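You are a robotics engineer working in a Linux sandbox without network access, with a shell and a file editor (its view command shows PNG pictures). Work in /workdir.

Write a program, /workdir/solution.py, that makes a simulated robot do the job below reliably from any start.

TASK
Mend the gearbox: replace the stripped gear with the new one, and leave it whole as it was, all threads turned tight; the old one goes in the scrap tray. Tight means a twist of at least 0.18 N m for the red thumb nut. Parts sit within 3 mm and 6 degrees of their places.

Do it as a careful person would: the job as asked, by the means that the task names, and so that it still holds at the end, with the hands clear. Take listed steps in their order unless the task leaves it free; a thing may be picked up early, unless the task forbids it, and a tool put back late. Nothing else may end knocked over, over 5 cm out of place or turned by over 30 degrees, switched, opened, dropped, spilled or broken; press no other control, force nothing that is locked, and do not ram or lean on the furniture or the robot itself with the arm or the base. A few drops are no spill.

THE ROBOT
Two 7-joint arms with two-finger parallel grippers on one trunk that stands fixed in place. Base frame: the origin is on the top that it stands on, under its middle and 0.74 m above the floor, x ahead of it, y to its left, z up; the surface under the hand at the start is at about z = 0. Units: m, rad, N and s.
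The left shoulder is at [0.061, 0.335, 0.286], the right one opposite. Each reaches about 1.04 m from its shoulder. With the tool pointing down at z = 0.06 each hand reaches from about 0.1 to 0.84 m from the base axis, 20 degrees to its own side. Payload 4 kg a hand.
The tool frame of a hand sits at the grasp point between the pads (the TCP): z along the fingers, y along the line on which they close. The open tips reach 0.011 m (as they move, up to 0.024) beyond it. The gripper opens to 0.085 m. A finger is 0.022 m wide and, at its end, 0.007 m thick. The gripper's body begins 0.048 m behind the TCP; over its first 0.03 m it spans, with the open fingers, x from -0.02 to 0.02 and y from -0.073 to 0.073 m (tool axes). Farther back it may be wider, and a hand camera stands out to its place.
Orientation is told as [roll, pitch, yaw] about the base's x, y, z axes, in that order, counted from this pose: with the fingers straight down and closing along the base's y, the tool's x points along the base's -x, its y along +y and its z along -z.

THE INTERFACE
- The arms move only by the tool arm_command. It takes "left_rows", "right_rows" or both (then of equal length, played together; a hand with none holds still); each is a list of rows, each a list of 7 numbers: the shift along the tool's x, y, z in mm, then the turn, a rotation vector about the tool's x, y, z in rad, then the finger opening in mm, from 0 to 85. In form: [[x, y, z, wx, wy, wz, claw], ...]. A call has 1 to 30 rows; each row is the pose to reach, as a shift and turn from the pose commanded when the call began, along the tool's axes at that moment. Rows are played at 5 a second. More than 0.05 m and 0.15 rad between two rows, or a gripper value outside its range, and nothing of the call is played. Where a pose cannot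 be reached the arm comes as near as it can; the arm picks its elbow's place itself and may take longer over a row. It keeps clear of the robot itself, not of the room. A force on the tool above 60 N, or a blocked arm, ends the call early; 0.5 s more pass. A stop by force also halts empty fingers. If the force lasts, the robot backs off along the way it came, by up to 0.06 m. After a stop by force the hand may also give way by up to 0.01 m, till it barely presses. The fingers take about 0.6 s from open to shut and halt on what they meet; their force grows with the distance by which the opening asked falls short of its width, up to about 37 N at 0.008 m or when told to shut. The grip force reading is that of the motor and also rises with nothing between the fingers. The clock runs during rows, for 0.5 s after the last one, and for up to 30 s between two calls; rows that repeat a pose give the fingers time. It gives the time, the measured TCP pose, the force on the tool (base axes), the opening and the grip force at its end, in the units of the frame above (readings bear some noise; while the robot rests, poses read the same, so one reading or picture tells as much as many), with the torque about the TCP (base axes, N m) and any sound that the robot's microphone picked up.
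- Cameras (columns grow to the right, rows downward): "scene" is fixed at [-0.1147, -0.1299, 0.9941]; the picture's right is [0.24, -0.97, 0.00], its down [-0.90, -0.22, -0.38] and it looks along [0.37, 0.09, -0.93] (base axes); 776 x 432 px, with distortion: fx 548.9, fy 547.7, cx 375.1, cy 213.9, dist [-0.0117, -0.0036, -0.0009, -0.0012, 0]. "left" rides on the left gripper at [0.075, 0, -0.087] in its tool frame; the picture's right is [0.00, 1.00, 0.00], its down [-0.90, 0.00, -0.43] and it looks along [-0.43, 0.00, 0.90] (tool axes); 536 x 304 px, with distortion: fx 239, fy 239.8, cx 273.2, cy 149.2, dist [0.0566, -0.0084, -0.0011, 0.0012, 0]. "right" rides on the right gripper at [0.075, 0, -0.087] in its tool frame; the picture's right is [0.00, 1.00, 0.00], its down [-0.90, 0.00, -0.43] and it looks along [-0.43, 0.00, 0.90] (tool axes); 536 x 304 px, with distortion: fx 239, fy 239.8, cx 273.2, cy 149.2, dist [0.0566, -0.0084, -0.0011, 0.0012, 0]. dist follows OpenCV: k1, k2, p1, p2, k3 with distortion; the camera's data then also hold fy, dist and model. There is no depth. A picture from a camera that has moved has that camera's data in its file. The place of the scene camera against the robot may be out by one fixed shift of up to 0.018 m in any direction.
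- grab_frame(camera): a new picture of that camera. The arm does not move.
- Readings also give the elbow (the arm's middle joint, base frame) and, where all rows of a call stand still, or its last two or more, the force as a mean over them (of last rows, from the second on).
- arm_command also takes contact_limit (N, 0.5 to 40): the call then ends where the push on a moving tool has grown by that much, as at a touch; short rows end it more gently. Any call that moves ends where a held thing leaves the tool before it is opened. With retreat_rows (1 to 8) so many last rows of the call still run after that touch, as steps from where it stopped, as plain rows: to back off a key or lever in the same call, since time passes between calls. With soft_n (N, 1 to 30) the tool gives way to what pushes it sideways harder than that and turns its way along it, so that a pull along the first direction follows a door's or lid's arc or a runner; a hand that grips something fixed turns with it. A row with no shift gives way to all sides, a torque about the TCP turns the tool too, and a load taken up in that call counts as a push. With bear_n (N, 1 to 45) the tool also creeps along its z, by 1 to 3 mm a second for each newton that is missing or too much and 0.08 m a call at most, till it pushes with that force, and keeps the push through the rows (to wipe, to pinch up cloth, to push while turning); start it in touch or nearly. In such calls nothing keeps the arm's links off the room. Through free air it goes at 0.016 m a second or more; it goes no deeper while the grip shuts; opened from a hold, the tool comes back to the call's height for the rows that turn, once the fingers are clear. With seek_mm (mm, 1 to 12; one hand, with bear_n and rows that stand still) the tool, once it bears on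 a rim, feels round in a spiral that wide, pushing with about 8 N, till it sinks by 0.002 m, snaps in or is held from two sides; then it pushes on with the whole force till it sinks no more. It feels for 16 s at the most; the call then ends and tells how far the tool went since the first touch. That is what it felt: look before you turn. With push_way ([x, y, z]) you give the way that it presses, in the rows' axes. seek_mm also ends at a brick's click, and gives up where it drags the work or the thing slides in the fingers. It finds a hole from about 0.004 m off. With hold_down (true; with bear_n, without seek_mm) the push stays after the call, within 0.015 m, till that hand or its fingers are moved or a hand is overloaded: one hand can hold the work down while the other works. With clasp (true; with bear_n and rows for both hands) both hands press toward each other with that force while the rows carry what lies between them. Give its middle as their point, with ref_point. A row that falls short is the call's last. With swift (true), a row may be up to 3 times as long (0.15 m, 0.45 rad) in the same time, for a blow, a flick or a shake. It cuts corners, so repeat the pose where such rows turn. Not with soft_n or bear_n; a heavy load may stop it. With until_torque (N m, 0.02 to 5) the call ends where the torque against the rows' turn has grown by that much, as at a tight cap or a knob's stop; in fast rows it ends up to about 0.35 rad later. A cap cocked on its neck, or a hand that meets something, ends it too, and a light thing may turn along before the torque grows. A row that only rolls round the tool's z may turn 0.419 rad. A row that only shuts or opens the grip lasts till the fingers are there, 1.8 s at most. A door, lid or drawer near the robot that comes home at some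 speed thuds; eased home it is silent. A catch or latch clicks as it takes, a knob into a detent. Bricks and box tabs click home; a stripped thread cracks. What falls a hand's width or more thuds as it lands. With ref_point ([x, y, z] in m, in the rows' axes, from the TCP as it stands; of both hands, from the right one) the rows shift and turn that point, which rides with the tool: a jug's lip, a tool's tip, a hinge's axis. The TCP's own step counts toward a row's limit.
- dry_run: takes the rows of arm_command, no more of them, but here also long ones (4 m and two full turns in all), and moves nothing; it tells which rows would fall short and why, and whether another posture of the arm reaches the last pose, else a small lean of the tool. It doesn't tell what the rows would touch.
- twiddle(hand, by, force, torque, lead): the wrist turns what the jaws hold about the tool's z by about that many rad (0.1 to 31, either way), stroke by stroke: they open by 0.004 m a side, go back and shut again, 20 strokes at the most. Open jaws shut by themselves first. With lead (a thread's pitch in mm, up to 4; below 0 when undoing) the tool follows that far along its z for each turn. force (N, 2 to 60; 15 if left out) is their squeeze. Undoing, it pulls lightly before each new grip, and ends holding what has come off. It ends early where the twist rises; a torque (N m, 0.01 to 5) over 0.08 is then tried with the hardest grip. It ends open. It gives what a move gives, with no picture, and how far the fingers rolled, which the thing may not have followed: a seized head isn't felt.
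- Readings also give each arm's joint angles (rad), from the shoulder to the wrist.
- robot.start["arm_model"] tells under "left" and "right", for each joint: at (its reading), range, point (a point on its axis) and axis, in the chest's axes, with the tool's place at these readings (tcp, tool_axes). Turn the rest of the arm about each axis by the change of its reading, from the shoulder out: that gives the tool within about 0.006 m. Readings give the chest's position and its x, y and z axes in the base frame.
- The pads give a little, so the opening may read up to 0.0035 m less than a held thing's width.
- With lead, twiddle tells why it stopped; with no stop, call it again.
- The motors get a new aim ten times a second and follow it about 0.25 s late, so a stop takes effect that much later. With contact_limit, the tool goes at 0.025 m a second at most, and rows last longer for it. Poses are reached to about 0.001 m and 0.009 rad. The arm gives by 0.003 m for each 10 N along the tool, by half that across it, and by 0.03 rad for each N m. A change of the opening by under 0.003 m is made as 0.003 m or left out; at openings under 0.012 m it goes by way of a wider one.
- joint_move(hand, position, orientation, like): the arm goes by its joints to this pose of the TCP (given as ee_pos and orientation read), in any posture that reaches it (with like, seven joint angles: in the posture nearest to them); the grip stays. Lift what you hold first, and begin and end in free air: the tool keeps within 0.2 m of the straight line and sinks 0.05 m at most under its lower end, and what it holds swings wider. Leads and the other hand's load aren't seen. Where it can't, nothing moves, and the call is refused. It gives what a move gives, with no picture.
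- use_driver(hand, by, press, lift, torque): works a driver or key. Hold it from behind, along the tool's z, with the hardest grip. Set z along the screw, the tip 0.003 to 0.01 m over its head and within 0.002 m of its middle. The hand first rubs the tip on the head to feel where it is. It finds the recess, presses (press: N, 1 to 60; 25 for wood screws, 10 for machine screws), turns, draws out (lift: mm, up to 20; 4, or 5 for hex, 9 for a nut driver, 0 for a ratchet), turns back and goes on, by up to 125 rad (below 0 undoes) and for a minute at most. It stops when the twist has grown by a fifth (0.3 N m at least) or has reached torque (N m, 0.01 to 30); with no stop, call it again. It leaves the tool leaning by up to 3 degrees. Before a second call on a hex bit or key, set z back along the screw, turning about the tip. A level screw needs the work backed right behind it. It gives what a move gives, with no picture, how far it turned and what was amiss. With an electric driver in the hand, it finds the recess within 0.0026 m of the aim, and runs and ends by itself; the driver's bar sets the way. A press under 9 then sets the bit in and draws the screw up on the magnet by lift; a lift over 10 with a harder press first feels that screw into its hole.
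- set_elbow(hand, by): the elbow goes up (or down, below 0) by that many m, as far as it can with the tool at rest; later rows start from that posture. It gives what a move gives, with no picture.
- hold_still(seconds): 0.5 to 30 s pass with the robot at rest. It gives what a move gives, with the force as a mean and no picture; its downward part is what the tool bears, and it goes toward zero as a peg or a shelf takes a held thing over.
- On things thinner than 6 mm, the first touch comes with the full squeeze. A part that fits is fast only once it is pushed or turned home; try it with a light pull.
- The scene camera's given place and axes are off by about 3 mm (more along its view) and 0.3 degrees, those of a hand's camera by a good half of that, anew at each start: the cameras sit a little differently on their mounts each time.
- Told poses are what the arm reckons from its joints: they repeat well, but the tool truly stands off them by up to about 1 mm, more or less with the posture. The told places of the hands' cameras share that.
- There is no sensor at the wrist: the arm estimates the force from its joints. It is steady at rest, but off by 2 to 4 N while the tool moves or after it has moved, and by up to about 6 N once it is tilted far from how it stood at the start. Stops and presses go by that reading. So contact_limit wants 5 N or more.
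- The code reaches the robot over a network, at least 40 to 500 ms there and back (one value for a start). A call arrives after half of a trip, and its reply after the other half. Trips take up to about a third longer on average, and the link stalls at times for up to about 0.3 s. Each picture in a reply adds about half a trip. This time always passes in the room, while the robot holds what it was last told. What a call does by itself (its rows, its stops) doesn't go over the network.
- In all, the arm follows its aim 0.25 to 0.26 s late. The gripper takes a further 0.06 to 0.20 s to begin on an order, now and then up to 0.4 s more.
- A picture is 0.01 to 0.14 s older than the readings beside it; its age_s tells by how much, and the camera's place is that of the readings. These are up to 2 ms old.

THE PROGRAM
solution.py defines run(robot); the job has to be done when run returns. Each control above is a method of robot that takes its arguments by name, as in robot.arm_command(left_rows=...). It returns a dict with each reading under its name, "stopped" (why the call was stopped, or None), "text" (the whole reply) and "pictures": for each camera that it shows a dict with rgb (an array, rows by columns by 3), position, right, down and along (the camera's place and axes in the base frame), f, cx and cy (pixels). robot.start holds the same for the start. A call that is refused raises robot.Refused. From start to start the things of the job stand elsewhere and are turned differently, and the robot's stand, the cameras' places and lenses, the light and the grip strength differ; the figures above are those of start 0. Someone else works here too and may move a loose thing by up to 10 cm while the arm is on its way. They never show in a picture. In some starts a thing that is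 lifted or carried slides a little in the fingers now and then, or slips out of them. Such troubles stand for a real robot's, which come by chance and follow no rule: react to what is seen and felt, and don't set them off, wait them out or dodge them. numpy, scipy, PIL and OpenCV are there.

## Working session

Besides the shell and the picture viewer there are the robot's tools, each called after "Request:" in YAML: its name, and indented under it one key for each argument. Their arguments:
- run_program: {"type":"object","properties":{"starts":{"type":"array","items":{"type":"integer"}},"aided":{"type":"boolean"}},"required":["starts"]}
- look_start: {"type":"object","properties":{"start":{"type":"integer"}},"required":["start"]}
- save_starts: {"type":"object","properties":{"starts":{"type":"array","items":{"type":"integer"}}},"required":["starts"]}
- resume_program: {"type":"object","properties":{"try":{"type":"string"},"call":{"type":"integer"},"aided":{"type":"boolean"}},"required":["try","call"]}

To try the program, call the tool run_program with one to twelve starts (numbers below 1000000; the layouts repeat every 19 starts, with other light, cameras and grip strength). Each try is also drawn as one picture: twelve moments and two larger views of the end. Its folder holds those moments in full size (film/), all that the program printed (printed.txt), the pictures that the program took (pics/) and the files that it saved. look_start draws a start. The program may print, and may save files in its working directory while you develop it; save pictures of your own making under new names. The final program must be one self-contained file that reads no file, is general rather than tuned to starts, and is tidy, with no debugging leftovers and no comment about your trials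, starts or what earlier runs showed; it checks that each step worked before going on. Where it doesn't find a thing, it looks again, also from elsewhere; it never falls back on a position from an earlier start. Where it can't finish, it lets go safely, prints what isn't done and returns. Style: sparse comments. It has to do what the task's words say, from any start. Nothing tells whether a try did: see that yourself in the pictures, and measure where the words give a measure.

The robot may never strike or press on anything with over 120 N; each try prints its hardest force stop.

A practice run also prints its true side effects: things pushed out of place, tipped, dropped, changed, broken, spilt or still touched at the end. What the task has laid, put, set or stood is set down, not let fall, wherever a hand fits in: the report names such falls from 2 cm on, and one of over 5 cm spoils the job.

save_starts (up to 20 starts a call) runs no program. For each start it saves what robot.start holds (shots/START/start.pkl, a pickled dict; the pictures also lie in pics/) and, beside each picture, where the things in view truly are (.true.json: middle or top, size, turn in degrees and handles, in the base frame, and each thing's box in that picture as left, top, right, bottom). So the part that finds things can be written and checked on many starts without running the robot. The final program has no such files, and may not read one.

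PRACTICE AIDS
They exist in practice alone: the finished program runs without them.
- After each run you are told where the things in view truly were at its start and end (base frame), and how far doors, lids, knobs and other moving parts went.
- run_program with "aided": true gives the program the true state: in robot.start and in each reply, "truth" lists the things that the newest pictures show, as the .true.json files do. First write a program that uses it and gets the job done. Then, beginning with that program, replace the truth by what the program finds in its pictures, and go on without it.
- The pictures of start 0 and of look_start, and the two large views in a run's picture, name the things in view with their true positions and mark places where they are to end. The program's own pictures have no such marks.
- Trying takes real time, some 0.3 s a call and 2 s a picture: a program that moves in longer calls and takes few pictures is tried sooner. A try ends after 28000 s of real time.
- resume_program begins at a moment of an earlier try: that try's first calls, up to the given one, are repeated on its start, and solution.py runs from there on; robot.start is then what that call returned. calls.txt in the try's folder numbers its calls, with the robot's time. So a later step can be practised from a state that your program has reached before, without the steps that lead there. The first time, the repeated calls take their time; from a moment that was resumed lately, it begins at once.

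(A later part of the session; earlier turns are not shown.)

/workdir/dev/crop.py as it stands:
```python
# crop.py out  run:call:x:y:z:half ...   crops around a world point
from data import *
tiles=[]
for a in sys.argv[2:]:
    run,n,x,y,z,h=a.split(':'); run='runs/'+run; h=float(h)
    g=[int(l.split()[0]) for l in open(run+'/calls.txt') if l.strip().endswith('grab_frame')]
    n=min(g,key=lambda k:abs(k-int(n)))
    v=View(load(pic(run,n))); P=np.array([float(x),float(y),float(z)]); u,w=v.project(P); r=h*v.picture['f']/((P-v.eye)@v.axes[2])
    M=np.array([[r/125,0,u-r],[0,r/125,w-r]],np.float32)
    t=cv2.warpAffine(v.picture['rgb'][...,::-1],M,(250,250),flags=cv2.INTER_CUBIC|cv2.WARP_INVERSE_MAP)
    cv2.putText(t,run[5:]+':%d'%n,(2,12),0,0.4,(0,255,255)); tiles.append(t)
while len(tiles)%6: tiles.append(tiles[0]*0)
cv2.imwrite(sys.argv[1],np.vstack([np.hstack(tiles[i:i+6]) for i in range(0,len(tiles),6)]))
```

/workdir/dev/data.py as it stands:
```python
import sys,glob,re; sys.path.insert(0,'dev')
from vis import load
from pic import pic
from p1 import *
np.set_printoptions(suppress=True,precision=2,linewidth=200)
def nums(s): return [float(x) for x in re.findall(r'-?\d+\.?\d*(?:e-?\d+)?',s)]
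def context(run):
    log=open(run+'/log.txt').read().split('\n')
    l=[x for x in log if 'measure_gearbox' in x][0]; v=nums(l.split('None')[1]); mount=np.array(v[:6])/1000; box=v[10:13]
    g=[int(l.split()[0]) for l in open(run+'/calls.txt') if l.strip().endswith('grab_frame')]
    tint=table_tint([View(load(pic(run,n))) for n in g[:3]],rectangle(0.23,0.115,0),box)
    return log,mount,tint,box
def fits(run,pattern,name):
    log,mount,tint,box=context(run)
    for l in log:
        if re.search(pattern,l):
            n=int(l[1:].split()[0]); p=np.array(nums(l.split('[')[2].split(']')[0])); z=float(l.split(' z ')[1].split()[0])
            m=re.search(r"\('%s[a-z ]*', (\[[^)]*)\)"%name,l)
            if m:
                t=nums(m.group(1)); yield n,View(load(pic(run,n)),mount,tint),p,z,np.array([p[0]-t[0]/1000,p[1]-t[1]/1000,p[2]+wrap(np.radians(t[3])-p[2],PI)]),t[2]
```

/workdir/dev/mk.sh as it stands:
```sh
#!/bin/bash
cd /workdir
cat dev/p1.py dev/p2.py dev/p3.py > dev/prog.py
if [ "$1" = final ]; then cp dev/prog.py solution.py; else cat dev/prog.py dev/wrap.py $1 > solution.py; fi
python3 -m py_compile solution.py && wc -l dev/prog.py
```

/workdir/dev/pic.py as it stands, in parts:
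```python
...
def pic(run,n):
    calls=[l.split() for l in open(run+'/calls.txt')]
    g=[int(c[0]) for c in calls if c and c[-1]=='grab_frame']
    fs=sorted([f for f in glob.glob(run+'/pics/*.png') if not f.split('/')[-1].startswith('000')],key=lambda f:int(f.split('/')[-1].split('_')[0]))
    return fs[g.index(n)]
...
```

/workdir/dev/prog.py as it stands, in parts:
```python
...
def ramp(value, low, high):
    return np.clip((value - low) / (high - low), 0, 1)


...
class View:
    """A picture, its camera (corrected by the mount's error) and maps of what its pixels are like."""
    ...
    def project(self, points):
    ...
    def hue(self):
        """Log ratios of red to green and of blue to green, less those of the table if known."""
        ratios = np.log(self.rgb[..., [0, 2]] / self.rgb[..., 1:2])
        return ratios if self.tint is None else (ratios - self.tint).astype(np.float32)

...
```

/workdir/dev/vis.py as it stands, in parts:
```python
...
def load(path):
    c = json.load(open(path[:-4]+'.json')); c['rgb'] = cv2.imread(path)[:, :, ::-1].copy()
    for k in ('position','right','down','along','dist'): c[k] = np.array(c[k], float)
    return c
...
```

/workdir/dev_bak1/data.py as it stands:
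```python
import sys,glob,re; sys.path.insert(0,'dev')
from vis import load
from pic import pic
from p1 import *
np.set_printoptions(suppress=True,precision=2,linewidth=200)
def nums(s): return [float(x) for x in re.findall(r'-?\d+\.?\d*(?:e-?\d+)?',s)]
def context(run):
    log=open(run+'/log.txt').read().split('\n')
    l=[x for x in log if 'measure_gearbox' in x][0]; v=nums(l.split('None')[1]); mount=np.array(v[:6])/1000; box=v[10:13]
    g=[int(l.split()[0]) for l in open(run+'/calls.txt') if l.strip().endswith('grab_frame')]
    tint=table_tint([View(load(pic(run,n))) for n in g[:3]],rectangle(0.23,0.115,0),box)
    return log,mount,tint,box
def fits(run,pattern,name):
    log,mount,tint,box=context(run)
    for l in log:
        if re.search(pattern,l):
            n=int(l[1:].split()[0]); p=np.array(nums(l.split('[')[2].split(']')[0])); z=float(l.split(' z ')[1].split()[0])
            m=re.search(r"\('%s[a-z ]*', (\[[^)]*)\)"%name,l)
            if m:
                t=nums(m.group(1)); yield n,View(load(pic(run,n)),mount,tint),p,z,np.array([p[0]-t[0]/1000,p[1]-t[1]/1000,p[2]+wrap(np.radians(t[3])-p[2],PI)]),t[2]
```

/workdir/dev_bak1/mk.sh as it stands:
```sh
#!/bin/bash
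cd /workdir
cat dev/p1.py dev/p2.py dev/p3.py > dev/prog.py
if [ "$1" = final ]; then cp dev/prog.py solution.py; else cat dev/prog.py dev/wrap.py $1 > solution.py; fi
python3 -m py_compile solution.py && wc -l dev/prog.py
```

View /workdir/start0/pics/000_scene.png

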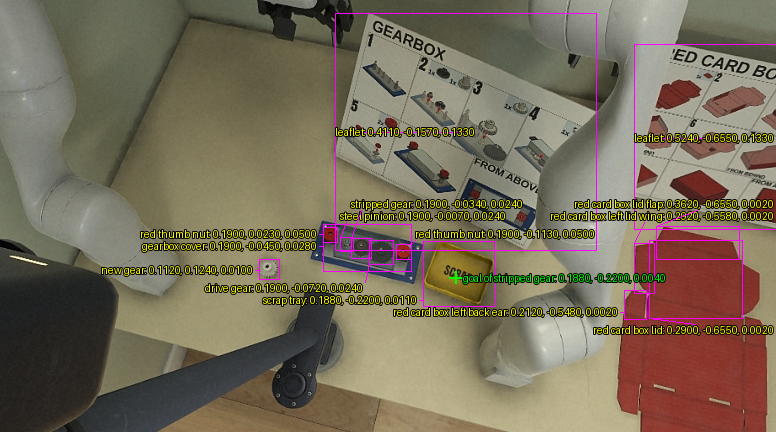

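```bash
cd /workdir && export PYTHONPATH=dev && python3 dev/crop.py pics/t.png 027_start0:180:0.293:0.015:0.02:0.11 027_start0:186:0.293:0.015:0.02:0.11 027_start0:195:0.293:0.015:0.02:0.11 025_start7:275:0.17:-0.23:0.02:0.11 025_start7:279:0.17:-0.23:0.02:0.11 027_start1:195:0.296:0.079:0.02:0.11  027_start3:197:0.094:-0.147:0.01:0.04 027_start3:212:0.094:-0.147:0.01:0.04 027_start2:295:0.284:0.312:0.01:0.04 027_start2:306:0.284:0.312:0.01:0.04 027_start2:511:0.125:-0.166:0.01:0.04 027_start5:104:0.14:-0.04:0.05:0.09; cat dev/pic.py; grep -h "RECOVER\|SEARCHED" runs/0[12]*/log.txt | cut -c1-260 | grep -v "RECOVER None" | head -50
```

```text
import sys,glob,re
# picture file of call number n in a run
def pic(run,n):
    calls=[l.split() for l in open(run+'/calls.txt')]
    g=[int(c[0]) for c in calls if c and c[-1]=='grab_frame']
    fs=sorted([f for f in glob.glob(run+'/pics/*.png') if not f.split('/')[-1].startswith('000')],key=lambda f:int(f.split('/')[-1].split('_')[0]))
    return fs[g.index(n)]
if __name__=='__main__':
    print(' '.join(pic('runs/'+a.split(':')[0],int(a.split(':')[1])) for a in sys.argv[1:]))
[248 484] RECOVER cover w 0.0553 [ 0.1403 -0.0438  0.056 ] scene [('new gea', [0.14, -0.035, 0.024], 20.0, 0), ('gearbox', [0.14, -0.045, 0.028], -91.0, 0), ('red thu', [0.13, -0.174, 0.008], -103.0, 0), ('red thu', [0.189, 0.097, 0.008], -101.0, 0), ('strippe
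[257 500] RECOVER cover w 0.0547 [0.2654 0.1543 0.044 ] scene [('new gea', [0.14, -0.035, 0.024], 20.0, 0), ('gearbox', [0.266, 0.154, 0.016], -15.0, 0), ('red thu', [0.13, -0.174, 0.008], -103.0, 0), ('red thu', [0.189, 0.097, 0.008], -101.0, 0), ('strippe', 
[264 507] RECOVER cover w 0.0547 [0.3547 0.1698 0.0438] scene [('new gea', [0.14, -0.035, 0.024], 20.0, 0), ('gearbox', [0.355, 0.169, 0.016], -45.0, 0), ('red thu', [0.13, -0.174, 0.008], -103.0, 0), ('red thu', [0.189, 0.097, 0.008], -101.0, 0), ('strippe', 
[271 514] RECOVER cover w 0.0547 [0.3253 0.2602 0.044 ] scene [('new gea', [0.14, -0.035, 0.024], 20.0, 0), ('gearbox', [0.326, 0.26, 0.016], -15.0, 0), ('red thu', [0.13, -0.174, 0.008], -103.0, 0), ('red thu', [0.189, 0.097, 0.008], -101.0, 0), ('strippe', [
[278 522] RECOVER cover w 0.0547 [0.4155 0.2451 0.0439] scene [('new gea', [0.14, -0.035, 0.024], 20.0, 0), ('gearbox', [0.415, 0.244, 0.016], -75.0, 0), ('red thu', [0.13, -0.174, 0.008], -103.0, 0), ('red thu', [0.189, 0.097, 0.008], -101.0, 0), ('strippe', 
[256 500] RECOVER cover w 0.0547 [ 0.1402 -0.0441  0.0927] scene [('new gea', [0.14, -0.034, 0.024], 136.0, 0), ('gearbox', [0.14, -0.04, 0.078], -90.0, 0), ('strippe', [-0.002, -0.157, 0.014], -129.0, 0)] hand []
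[277 539] RECOVER cover w 0.0547 [ 0.1401 -0.0438  0.0926] scene [('new gea', [0.14, -0.034, 0.024], 136.0, 0), ('gearbox', [0.14, -0.039, 0.078], -90.0, 0), ('strippe', [-0.002, -0.157, 0.014], -129.0, 0)] hand []
[298 576] RECOVER cover w 0.0547 [ 0.1393 -0.044   0.0922] scene [('new gea', [0.14, -0.034, 0.024], 136.0, 0), ('gearbox', [0.139, -0.038, 0.077], -90.0, 0), ('strippe', [-0.002, -0.157, 0.014], -129.0, 0)] hand []
[319 614] RECOVER cover w 0.0547 [ 0.1404 -0.0449  0.0927] scene [('new gea', [0.14, -0.034, 0.024], 136.0, 0), ('gearbox', [0.14, -0.041, 0.078], -90.0, 0), ('strippe', [-0.002, -0.157, 0.014], -129.0, 0)] hand []
[340 652] RECOVER cover w 0.0553 [ 0.1396 -0.0447  0.0926] scene [('new gea', [0.14, -0.034, 0.024], 136.0, 0), ('gearbox', [0.14, -0.039, 0.078], -90.0, 0), ('strippe', [-0.002, -0.157, 0.014], -129.0, 0)] hand []
[361 691] RECOVER cover w 0.0547 [ 0.1405 -0.0441  0.0922] scene [('new gea', [0.14, -0.034, 0.024], 136.0, 0), ('gearbox', [0.141, -0.039, 0.077], -90.0, 0), ('strippe', [-0.002, -0.157, 0.014], -129.0, 0)] hand []
[382 729] RECOVER cover w 0.0547 [ 0.1402 -0.0451  0.0924] scene [('new gea', [0.14, -0.034, 0.024], 136.0, 0), ('gearbox', [0.14, -0.04, 0.077], -90.0, 0), ('strippe', [-0.002, -0.157, 0.014], -129.0, 0)] hand []
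[403 766] RECOVER cover w 0.0547 [ 0.1404 -0.0435  0.0928] scene [('new gea', [0.14, -0.034, 0.024], 136.0, 0), ('gearbox', [0.14, -0.039, 0.078], -90.0, 0), ('strippe', [-0.002, -0.157, 0.014], -129.0, 0)] hand []
[424 805] RECOVER cover w 0.0547 [ 0.1403 -0.0439  0.0927] scene [('new gea', [0.14, -0.034, 0.024], 136.0, 0), ('gearbox', [0.14, -0.039, 0.078], -90.0, 0), ('strippe', [-0.002, -0.157, 0.014], -129.0, 0)] hand []
[445 843] RECOVER cover w 0.0553 [ 0.1403 -0.0436  0.0926] scene [('new gea', [0.14, -0.034, 0.024], 136.0, 0), ('gearbox', [0.14, -0.04, 0.078], -90.0, 0), ('strippe', [-0.002, -0.157, 0.014], -129.0, 0)] hand []
[466 881] RECOVER cover w 0.0547 [ 0.1407 -0.044   0.0923] scene [('new gea', [0.14, -0.034, 0.024], 136.0, 0), ('gearbox', [0.141, -0.04, 0.078], -90.0, 0), ('strippe', [-0.002, -0.157, 0.014], -129.0, 0)] hand []
[250 581] RECOVER cover w 0.0548 [ 0.1895 -0.0456  0.093 ] scene [('new gea', [0.19, -0.034, 0.024], 25.0, 0), ('gearbox', [0.19, -0.04, 0.078], -90.0, 0), ('red thu', [0.1, -0.085, 0.008], -112.0, 0), ('red thu', [0.1, -0.129, 0.008], -106.0, 0)] hand []
[234 485] RECOVER cover w 0.0552 [ 0.1903 -0.0957  0.0559] scene [('new gea', [0.19, -0.084, 0.024], 25.0, 0), ('gearbox', [0.19, -0.095, 0.028], -90.0, 0), ('red thu', [0.1, -0.1, 0.008], -109.0, 0), ('red thu', [0.28, -0.1, 0.008], -74.0, 0), ('strippe', [0.
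[242 497] RECOVER cover w 0.0548 [0.2663 0.0346 0.0443] scene [('new gea', [0.19, -0.084, 0.024], 25.0, 0), ('gearbox', [0.266, 0.035, 0.016], -60.0, 0), ('red thu', [0.1, -0.1, 0.008], -109.0, 0), ('red thu', [0.28, -0.1, 0.008], -74.0, 0), ('strippe', [0.247
[250 507] RECOVER cover w 0.0548 [0.1447 0.065  0.044 ] scene [('new gea', [0.19, -0.084, 0.024], 25.0, 0), ('gearbox', [0.144, 0.065, 0.016], -15.0, 0), ('red thu', [0.28, -0.1, 0.008], -74.0, 0), ('strippe', [0.247, -0.284, 0.014], -68.0, 0)] hand [('red thu
[257 516] RECOVER cover w 0.0548 [0.2647 0.1251 0.0441] scene [('new gea', [0.19, -0.084, 0.024], 25.0, 0), ('gearbox', [0.264, 0.126, 0.016], -30.0, 0), ('red thu', [0.1, -0.1, 0.008], -109.0, 0), ('red thu', [0.28, -0.1, 0.008], -74.0, 0), ('strippe', [0.247
[265 534] RECOVER cover w 0.0548 [ 0.1001 -0.2055  0.0438] scene [('new gea', [0.19, -0.084, 0.024], 25.0, 0), ('gearbox', [0.099, -0.205, 0.016], -45.0, 0), ('red thu', [0.28, -0.1, 0.008], -74.0, 0)] hand []
[271 544] RECOVER cover w 0.0143 [0.2986 0.1565 0.0811] scene [('new gea', [0.19, -0.084, 0.024], 25.0, 0), ('gearbox', [0.29, 0.148, 0.016], -19.0, 0), ('red thu', [0.28, -0.1, 0.008], -74.0, 0), ('strippe', [0.247, -0.284, 0.014], -68.0, 0)] hand []
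[292 599] RECOVER cover w 0.0552 [ 0.1897 -0.1129  0.0925] scene [('new gea', [0.19, -0.084, 0.024], 25.0, 0), ('gearbox', [0.19, -0.081, 0.077], -90.0, 0), ('red thu', [0.1, -0.1, 0.008], -109.0, 0), ('red thu', [0.28, -0.1, 0.008], -74.0, 0), ('strippe', [0.
[253 516] RECOVER cover w 0.0547 [ 0.1401 -0.0432  0.0459] scene [('new gea', [0.14, -0.034, 0.024], 36.0, 0), ('gearbox', [0.14, -0.044, 0.028], -89.0, 0), ('red thu', [0.159, 0.08, 0.008], -91.0, 0), ('strippe', [0.03, -0.185, 0.014], -166.0, 0)] hand []
[272 548] RECOVER cover w 0.0 [ 0.1623 -0.1524  0.1068] scene [] hand []
[177 347] RECOVER cover w 0.0 [ 0.2315 -0.0022  0.1065] scene [('new gea', [0.112, 0.124, 0.01], -161.0, 0), ('gearbox', [0.293, 0.015, 0.028], -67.0, 90), ('red thu', [0.1, -0.086, 0.008], -111.0, 0), ('red thu', [0.1, -0.129, 0.008], -110.0, 0), ('strippe', 
[195 401] SEARCHED cover [ 0.1286 -0.1574  1.9155] 0.0 truth ['([0.293, 0.015, 0.028], -67.0, 90)']
[217 492] SEARCHED cover [ 0.1301 -0.1551  1.8959] 0.0 truth ['([0.293, 0.015, 0.028], -67.0, 90)']
[239 583] SEARCHED cover [ 0.1293 -0.1559  1.9057] 0.0 truth ['([0.293, 0.015, 0.028], -67.0, 90)']
[261 674] SEARCHED cover [ 0.1286 -0.1582  1.9057] 0.0 truth ['([0.293, 0.015, 0.028], -67.0, 90)']
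[283 766] SEARCHED cover [ 0.1293 -0.1567  1.9057] 0.0 truth ['([0.293, 0.015, 0.028], -67.0, 90)']
[305 857] SEARCHED cover [ 0.1286 -0.1567  1.9253] 0.0 truth ['([0.293, 0.015, 0.028], -67.0, 90)']
[327 948] SEARCHED cover [ 0.1293 -0.1559  1.9057] 0.0 truth ['([0.293, 0.015, 0.028], -67.0, 90)']
[349 1040] SEARCHED cover [ 0.1301 -0.1551  1.9057] 0.0 truth ['([0.293, 0.015, 0.028], -67.0, 90)']
[371 1133] SEARCHED cover [ 0.1293 -0.1559  1.9057] 0.0 truth ['([0.293, 0.015, 0.028], -67.0, 90)']
[94 178] RECOVER first nut w 0.0 [ 0.1307 -0.0747  0.0802] scene [('new gea', [0.088, -0.241, 0.01], 110.0, 0), ('gearbox', [0.19, -0.095, 0.028], -90.0, 0), ('red thu', [0.13, -0.075, 0.008], -66.0, 0), ('red thu', [0.19, -0.163, 0.05], -90.0, 0), ('strippe',
[101 186] SEARCHED first nut [ 0.13   -0.074   2.1373] 0.0 truth ['([0.13, -0.075, 0.008], -66.0, 0)', '([0.19, -0.163, 0.05], -90.0, 0)']
[183 345] RECOVER cover w 0.0 [ 0.2144 -0.0087  0.1071] scene [('new gea', [0.088, -0.241, 0.01], 110.0, 0), ('gearbox', [0.296, 0.079, 0.028], -65.0, 90), ('red thu', [0.13, -0.075, 0.008], -66.0, 0), ('red thu', [0.1, -0.114, 0.008], -102.0, 0), ('strippe', 
[201 397] SEARCHED cover [ 0.2009 -0.1333  1.573 ] 0.042 truth ['([0.296, 0.079, 0.028], -65.0, 90)']
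[225 467] SEARCHED cover [ 0.1742 -0.1596  1.9633] 0.042 truth []
[239 490] SEARCHED cover [ 0.174  -0.1613  1.9726] 0.042 truth []
[253 513] SEARCHED cover [ 0.1777 -0.1626  2.022 ] 0.042 truth []
[259 518] SEARCHED cover [ 0.1777 -0.1626  2.022 ] 0.042 truth []
[265 524] SEARCHED cover [ 0.1777 -0.1626  2.022 ] 0.042 truth []
[271 529] SEARCHED cover [ 0.1777 -0.1626  2.022 ] 0.042 truth []
[277 534] SEARCHED cover [ 0.1777 -0.1626  2.022 ] 0.042 truth []
[283 539] SEARCHED cover [ 0.1777 -0.1626  2.022 ] 0.042 truth []
[289 544] SEARCHED cover [ 0.1777 -0.1626  2.022 ] 0.042 truth []
[295 549] SEARCHED cover [ 0.1777 -0.1626  2.022 ] 0.042 truth []Traceback (most recent call last):
  File "/workdir/dev/crop.py", line 2, in <module>
    from data import *
  File "/workdir/dev/data.py", line 2, in <module>
    from vis import load
  File "/workdir/dev/vis.py", line 1, in <module>
    import json, numpy as np, cv2
ModuleNotFoundError: No module named 'cv2'
```

View /workdir/pics/t.png

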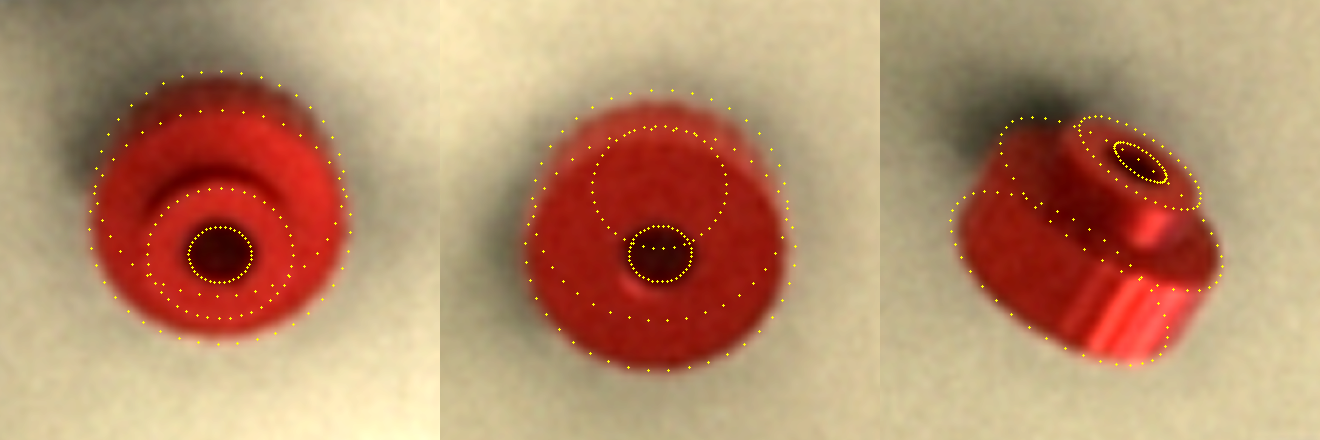

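```bash
cd /workdir && python3 dev/crop.py pics/t.png 027_start0:180:0.293:0.015:0.02:0.11 027_start0:186:0.293:0.015:0.02:0.11 027_start0:195:0.293:0.015:0.02:0.11 025_start7:275:0.17:-0.23:0.02:0.11 025_start7:279:0.17:-0.23:0.02:0.11 027_start1:195:0.296:0.079:0.02:0.11  027_start3:197:0.094:-0.147:0.01:0.04 027_start3:212:0.094:-0.147:0.01:0.04 027_start2:295:0.284:0.312:0.01:0.04 027_start2:306:0.284:0.312:0.01:0.04 027_start2:511:0.125:-0.166:0.01:0.04 027_start5:104:0.14:-0.04:0.05:0.09
```

```text
(no output)
```

View /workdir/pics/t.png

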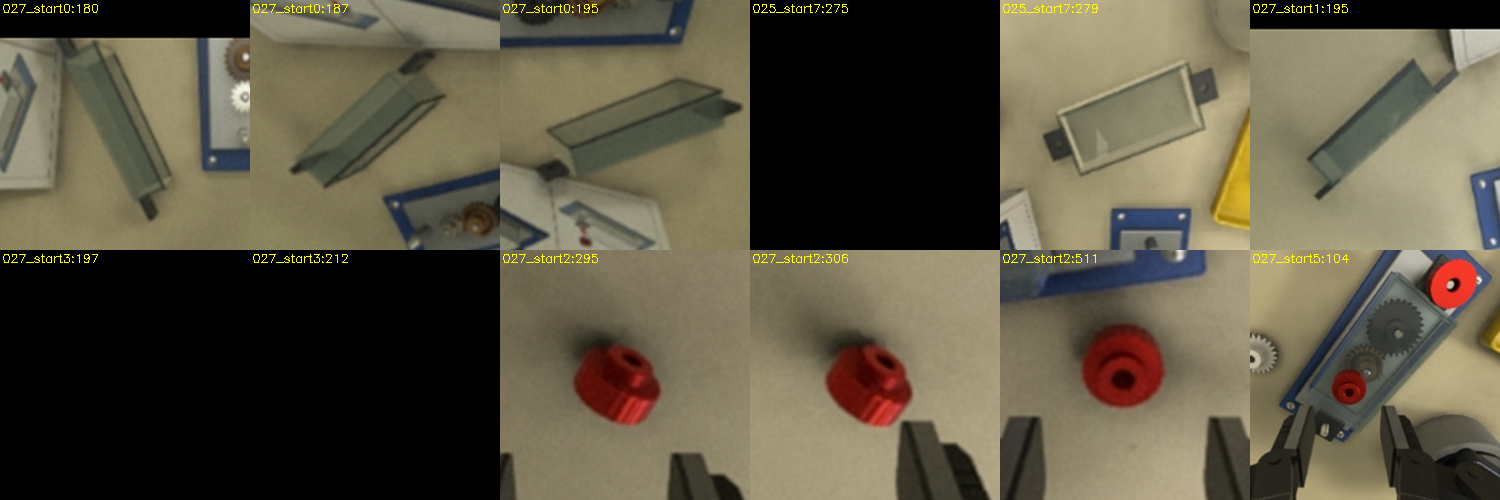

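```bash
cd /workdir && dev/mk.sh final && cp -r dev dev_bak2 && tail -5 solution.py
```

```text
1138 dev/prog.py
            del steps[what]
        print('The gearbox is mended.')
    except Exception as error:
        print(f'Stopped: {error}. Not done: {", ".join(steps)}.')
    job.stand_back()
```

Request:
run_program:
  starts: [100,102,106,114]

```text
start 100: the program ran to its end; ended at 917 s after 419 calls; force stops 0; side effects: none; picture: runs/028_start100/film.png
truly, at the start (base frame, m): steel pinion middle [0.14, -0.007, 0.024], turned -77.0 degrees; drive gear middle [0.14, -0.072, 0.024], turned -84.0 degrees; new gear middle [0.221, 0.017, 0.01], turned 75.0 degrees; gearbox cover middle [0.14, -0.045, 0.028], turned -90.0 degrees; red thumb nut middle [0.14, 0.023, 0.05], turned -90.0 degrees; red thumb nut middle [0.14, -0.113, 0.05], turned -90.0 degrees; stripped gear middle [0.14, -0.034, 0.024], turned -90.0 degrees; scrap tray top [0.038, -0.167, 0.004], turned -80.0 degrees; leaflet middle [0.406, -0.157, 0.133], turned -85.0 degrees; leaflet middle [0.474, -0.655, 0.133], turned -90.0 degrees; gear pack middle [0.157, -0.44, 0.01], turned 7.0 degrees
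truly, at the end (base frame, m): steel pinion middle [0.14, -0.007, 0.024], turned -78.0 degrees; drive gear middle [0.14, -0.072, 0.024], turned -84.0 degrees; new gear middle [0.14, -0.034, 0.024], turned 77.0 degrees; gearbox cover middle [0.141, -0.045, 0.027], turned -90.0 degrees; red thumb nut middle [0.14, 0.023, 0.05], turned -54.0 degrees; red thumb nut middle [0.14, -0.113, 0.05], turned -73.0 degrees; stripped gear middle [0.038, -0.167, 0.014], turned -126.0 degrees; scrap tray top [0.038, -0.167, 0.004], turned -80.0 degrees; leaflet middle [0.406, -0.157, 0.133], turned -85.0 degrees; red card box lid middle [0.24, -0.655, 0.002], turned to -0.0 degrees (shut 90.0, open 0.0); red card box right lid wing middle [0.242, -0.752, 0.002], turned to 0.0 degrees (shut 90.0, open 0.0); leaflet middle [0.474, -0.655, 0.133], turned -90.0 degrees; red card box back wall middle [0.163, -0.655, 0.002], turned to -0.0 degrees (shut 90.0, open 0.0); red card box right back ear middle [0.162, -0.762, 0.002], turned to 0.0 degrees (shut 90.0, open 0.0); red card box lid flap middle [0.312, -0.655, 0.002], turned to 0.0 degrees (shut 90.0, open 0.0); red card box left lid wing middle [0.242, -0.558, 0.002], turned to 0.0 degrees (shut 90.0, open 0.0)
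truly, parts that move: red card box lid turns from 90 (shut) to 0 (open) degrees: -0 at the start, -0 to -0 on the way, -0 at the end; red card box right lid wing turns from 90 (shut) to 0 (open) degrees: 0 at the start, 0 to 0 on the way, 0 at the end; red card box back wall turns from 90 (shut) to 0 (open) degrees: -0 at the start, -0 to -0 on the way, -0 at the end; red card box right back ear turns from 90 (shut) to 0 (open) degrees: 0 at the start, 0 to 0 on the way, 0 at the end; red card box lid flap turns from 90 (shut) to 0 (open) degrees: 0 at the start, 0 to 0 on the way, 0 at the end; red card box left lid wing turns from 90 (shut) to 0 (open) degrees: 0 at the start, 0 to 0 on the way, 0 at the end; red card box left back ear turns from 90 (shut) to 0 (open) degrees: 0 at the start, 0 to 0 on the way, 0 at the end; red card box left side turns from 90 (shut) to 0 (open) degrees: 0 at the start, 0 to 0 on the way, 0 at the end
The gearbox is mended.

start 102: the program ran to its end; ended at 829 s after 429 calls; force stops 0; side effects: none; picture: runs/028_start102/film.png
truly, at the start (base frame, m): steel pinion middle [0.14, -0.007, 0.024], turned -77.0 degrees; drive gear middle [0.14, -0.072, 0.024], turned -84.0 degrees; new gear middle [0.107, 0.109, 0.01], turned 15.0 degrees; gearbox cover middle [0.14, -0.045, 0.028], turned -90.0 degrees; red thumb nut middle [0.14, 0.023, 0.05], turned -90.0 degrees; red thumb nut middle [0.14, -0.113, 0.05], turned -90.0 degrees; stripped gear middle [0.14, -0.034, 0.024], turned -90.0 degrees; scrap tray top [0.029, -0.182, 0.004], turned -103.0 degrees; leaflet middle [0.32, 0.057, 0.133], turned -80.0 degrees; leaflet middle [0.474, -0.655, 0.133], turned -90.0 degrees; red card box left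 lid wing middle [0.242, -0.558, 0.002], turned to 0.0 degrees (shut 90.0, open 0.0)
truly, at the end (base frame, m): steel pinion middle [0.14, -0.007, 0.024], turned -74.0 degrees; drive gear middle [0.14, -0.072, 0.024], turned -82.0 degrees; new gear middle [0.14, -0.034, 0.024], turned 36.0 degrees; gearbox cover middle [0.14, -0.045, 0.027], turned -90.0 degrees; red thumb nut middle [0.14, 0.023, 0.05], turned -57.0 degrees; red thumb nut middle [0.14, -0.113, 0.05], turned -72.0 degrees; stripped gear middle [0.033, -0.183, 0.014], turned -166.0 degrees; scrap tray top [0.029, -0.182, 0.004], turned -103.0 degrees; leaflet middle [0.32, 0.057, 0.133], turned -80.0 degrees; red card box lid middle [0.24, -0.655, 0.002], turned to -0.0 degrees (shut 90.0, open 0.0); red card box right lid wing middle [0.242, -0.752, 0.002], turned to 0.0 degrees (shut 90.0, open 0.0); leaflet middle [0.474, -0.655, 0.133], turned -90.0 degrees; red card box back wall middle [0.163, -0.655, 0.002], turned to -0.0 degrees (shut 90.0, open 0.0); red card box right back ear middle [0.162, -0.762, 0.002], turned to 0.0 degrees (shut 90.0, open 0.0); red card box lid flap middle [0.312, -0.655, 0.002], turned to 0.0 degrees (shut 90.0, open 0.0); red card box left lid wing middle [0.242, -0.558, 0.002], turned to 0.0 degrees (shut 90.0, open 0.0)
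truly, parts that move: red card box left lid wing turns from 90 (shut) to 0 (open) degrees: 0 at the start, 0 to 0 on the way, 0 at the end; red card box lid turns from 90 (shut) to 0 (open) degrees: -0 at the start, -0 to -0 on the way, -0 at the end; red card box right lid wing turns from 90 (shut) to 0 (open) degrees: 0 at the start, 0 to 0 on the way, 0 at the end; red card box back wall turns from 90 (shut) to 0 (open) degrees: -0 at the start, -0 to -0 on the way, -0 at the end; red card box right back ear turns from 90 (shut) to 0 (open) degrees: 0 at the start, 0 to 0 on the way, 0 at the end; red card box lid flap turns from 90 (shut) to 0 (open) degrees: 0 at the start, 0 to 0 on the way, 0 at the end; red card box left back ear turns from 90 (shut) to 0 (open) degrees: 0 at the start, 0 to 0 on the way, 0 at the end; red card box left side turns from 90 (shut) to 0 (open) degrees: 0 at the start, 0 to 0 on the way, 0 at the end
The gearbox is mended.

start 106: the program ran to its end; ended at 881 s after 435 calls; force stops 0; side effects: none; picture: runs/028_start106/film.png
truly, at the start (base frame, m): steel pinion middle [0.14, -0.007, 0.024], turned -77.0 degrees; drive gear middle [0.14, -0.072, 0.024], turned -84.0 degrees; new gear middle [0.261, 0.122, 0.01], turned 145.0 degrees; gearbox cover middle [0.14, -0.045, 0.028], turned -90.0 degrees; red thumb nut middle [0.14, 0.023, 0.05], turned -90.0 degrees; red thumb nut middle [0.14, -0.113, 0.05], turned -90.0 degrees; stripped gear middle [0.14, -0.034, 0.024], turned -90.0 degrees; scrap tray top [-0.001, -0.197, 0.004], turned -79.0 degrees; leaflet middle [0.303, -0.158, 0.133], turned -91.0 degrees; gear pack middle [0.157, -0.44, 0.01], turned 7.0 degrees
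truly, at the end (base frame, m): steel pinion middle [0.14, -0.007, 0.024], turned -87.0 degrees; drive gear middle [0.14, -0.073, 0.024], turned -89.0 degrees; new gear middle [0.14, -0.034, 0.024], turned 18.0 degrees; gearbox cover middle [0.14, -0.046, 0.027], turned -90.0 degrees; red thumb nut middle [0.14, 0.023, 0.05], turned -67.0 degrees; red thumb nut middle [0.14, -0.113, 0.05], turned -77.0 degrees; stripped gear middle [0.003, -0.199, 0.014], turned -146.0 degrees; scrap tray top [-0.001, -0.197, 0.004], turned -79.0 degrees; leaflet middle [0.303, -0.158, 0.133], turned -91.0 degrees; red card box lid middle [0.24, -0.655, 0.002], turned to -0.0 degrees (shut 90.0, open 0.0); red card box right lid wing middle [0.242, -0.752, 0.002], turned to 0.0 degrees (shut 90.0, open 0.0); red card box back wall middle [0.163, -0.655, 0.002], turned to -0.0 degrees (shut 90.0, open 0.0); leaflet middle [0.474, -0.655, 0.133], turned -90.0 degrees; red card box right back ear middle [0.162, -0.762, 0.002], turned to 0.0 degrees (shut 90.0, open 0.0); red card box lid flap middle [0.312, -0.655, 0.002], turned to 0.0 degrees (shut 90.0, open 0.0); red card box left lid wing middle [0.242, -0.558, 0.002], turned to 0.0 degrees (shut 90.0, open 0.0)
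truly, parts that move: red card box lid turns from 90 (shut) to 0 (open) degrees: -0 at the start, -0 to -0 on the way, -0 at the end; red card box lid flap turns from 90 (shut) to 0 (open) degrees: 0 at the start, 0 to 0 on the way, 0 at the end; red card box left lid wing turns from 90 (shut) to 0 (open) degrees: 0 at the start, 0 to 0 on the way, 0 at the end; red card box right lid wing turns from 90 (shut) to 0 (open) degrees: 0 at the start, 0 to 0 on the way, 0 at the end; red card box back wall turns from 90 (shut) to 0 (open) degrees: -0 at the start, -0 to -0 on the way, -0 at the end; red card box right back ear turns from 90 (shut) to 0 (open) degrees: 0 at the start, 0 to 0 on the way, 0 at the end
The gearbox is mended.

start 114: the program ran to its end; ended at 857 s after 435 calls; force stops 0; side effects: none; picture: runs/028_start114/film.png
truly, at the start (base frame, m): steel pinion middle [0.19, -0.007, 0.024], turned -77.0 degrees; drive gear middle [0.19, -0.072, 0.024], turned -84.0 degrees; new gear middle [0.112, 0.124, 0.01], turned -161.0 degrees; gearbox cover middle [0.19, -0.045, 0.028], turned -90.0 degrees; red thumb nut middle [0.19, 0.023, 0.05], turned -90.0 degrees; red thumb nut middle [0.19, -0.113, 0.05], turned -90.0 degrees; stripped gear middle [0.19, -0.034, 0.024], turned -90.0 degrees; scrap tray top [0.188, -0.22, 0.004], turned -98.0 degrees; leaflet middle [0.411, -0.157, 0.133], turned -105.0 degrees; scrap tray middle [0.188, -0.22, 0.011], turned -98.0 degrees; gear pack middle [0.207, -0.44, 0.01], turned 7.0 degrees
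truly, at the end (base frame, m): steel pinion middle [0.19, -0.007, 0.024], turned -77.0 degrees; drive gear middle [0.19, -0.072, 0.024], turned -84.0 degrees; new gear middle [0.19, -0.035, 0.024], turned -170.0 degrees; gearbox cover middle [0.191, -0.046, 0.027], turned -90.0 degrees; red thumb nut middle [0.19, 0.023, 0.05], turned -51.0 degrees; red thumb nut middle [0.19, -0.113, 0.05], turned -73.0 degrees; stripped gear middle [0.189, -0.222, 0.014], turned -77.0 degrees; scrap tray top [0.188, -0.22, 0.004], turned -98.0 degrees; leaflet middle [0.411, -0.157, 0.133], turned -105.0 degrees; red card box back wall middle [0.213, -0.655, 0.002], turned to -0.0 degrees (shut 90.0, open 0.0); red card box right back ear middle [0.212, -0.762, 0.002], turned to 0.0 degrees (shut 90.0, open 0.0); red card box lid middle [0.29, -0.655, 0.002], turned to -0.0 degrees (shut 90.0, open 0.0); red card box right lid wing middle [0.292, -0.752, 0.002], turned to 0.0 degrees (shut 90.0, open 0.0); red card box middle [0.13, -0.655, 0.002], turned -90.0 degrees; red card box right side middle [0.13, -0.762, 0.002], turned to 0.0 degrees (shut 90.0, open 0.0); red card box lid flap middle [0.362, -0.655, 0.002], turned to 0.0 degrees (shut 90.0, open 0.0)
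truly, parts that move: red card box lid turns from 90 (shut) to 0 (open) degrees: -0 at the start, -0 to -0 on the way, -0 at the end; red card box lid flap turns from 90 (shut) to 0 (open) degrees: 0 at the start, 0 to 0 on the way, 0 at the end; red card box left lid wing turns from 90 (shut) to 0 (open) degrees: 0 at the start, 0 to 0 on the way, 0 at the end; red card box back wall turns from 90 (shut) to 0 (open) degrees: -0 at the start, -0 to -0 on the way, -0 at the end; red card box right back ear turns from 90 (shut) to 0 (open) degrees: 0 at the start, 0 to 0 on the way, 0 at the end; red card box right lid wing turns from 90 (shut) to 0 (open) degrees: 0 at the start, 0 to 0 on the way, 0 at the end; red card box right side turns from 90 (shut) to 0 (open) degrees: 0 at the start, 0 to 0 on the way, 0 at the end
The gearbox is mended.
```

```bash
cd /workdir && cat > dev/t10.py <<'EOF'
from data import *
rows=[]
for run,n,P,h in [('027_start0',187,(0.293,0.015,0.02),0.11),('027_start0',195,(0.293,0.015,0.02),0.11),('025_start7',279,(0.17,-0.23,0.02),0.11),('027_start1',195,(0.296,0.079,0.02),0.11),('027_start3',201,(0.094,-0.147,0.01),0.05),('027_start9',None,(0.05,-0.124,0.01),0.05)]:
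    run='runs/'+run; log,mount,tint,box=context(run)
    g=[int(l.split()[0]) for l in open(run+'/calls.txt') if l.strip().endswith('grab_frame')]
    if n is None: n=g[-1]
    best=None
    for k in sorted(g,key=lambda k:abs(k-n))[:8]:
        f=pic(run,k)
        if 'scene' in f: continue
        v=View(load(f),mount,tint); u,w=v.project(np.array(P))
        if 40<u<500 and 30<w<250: break
    P=np.array(P); r=h*v.picture['f']/((P-v.eye)@v.axes[2])
    M=np.array([[r/110,0,u-r],[0,r/110,w-r]],np.float32)
    W=lambda a: cv2.warpAffine(a,M,(220,220),flags=cv2.INTER_CUBIC|cv2.WARP_INVERSE_MAP)
    G=lambda a,lo,hi: cv2.cvtColor(W((ramp(a,lo,hi)*255).astype(np.uint8)),cv2.COLOR_GRAY2BGR)
    t=W(v.picture['rgb'][...,::-1].copy()); cv2.putText(t,run[5:]+':%d'%k,(2,12),0,0.4,(0,255,255))
    rows.append(np.hstack([t,G(v.table,0,1),G(v.hue[...,0],-0.2,0.2),G(v.hue[...,1],-0.2,0.2),G(v.cool,-0.1,0.3),G(v.pale,0,1),G(v.brown,0,1)]))
cv2.imwrite('pics/t.png',np.vstack(rows))
EOF
python3 dev/t10.py
```

```text
(no output)
```

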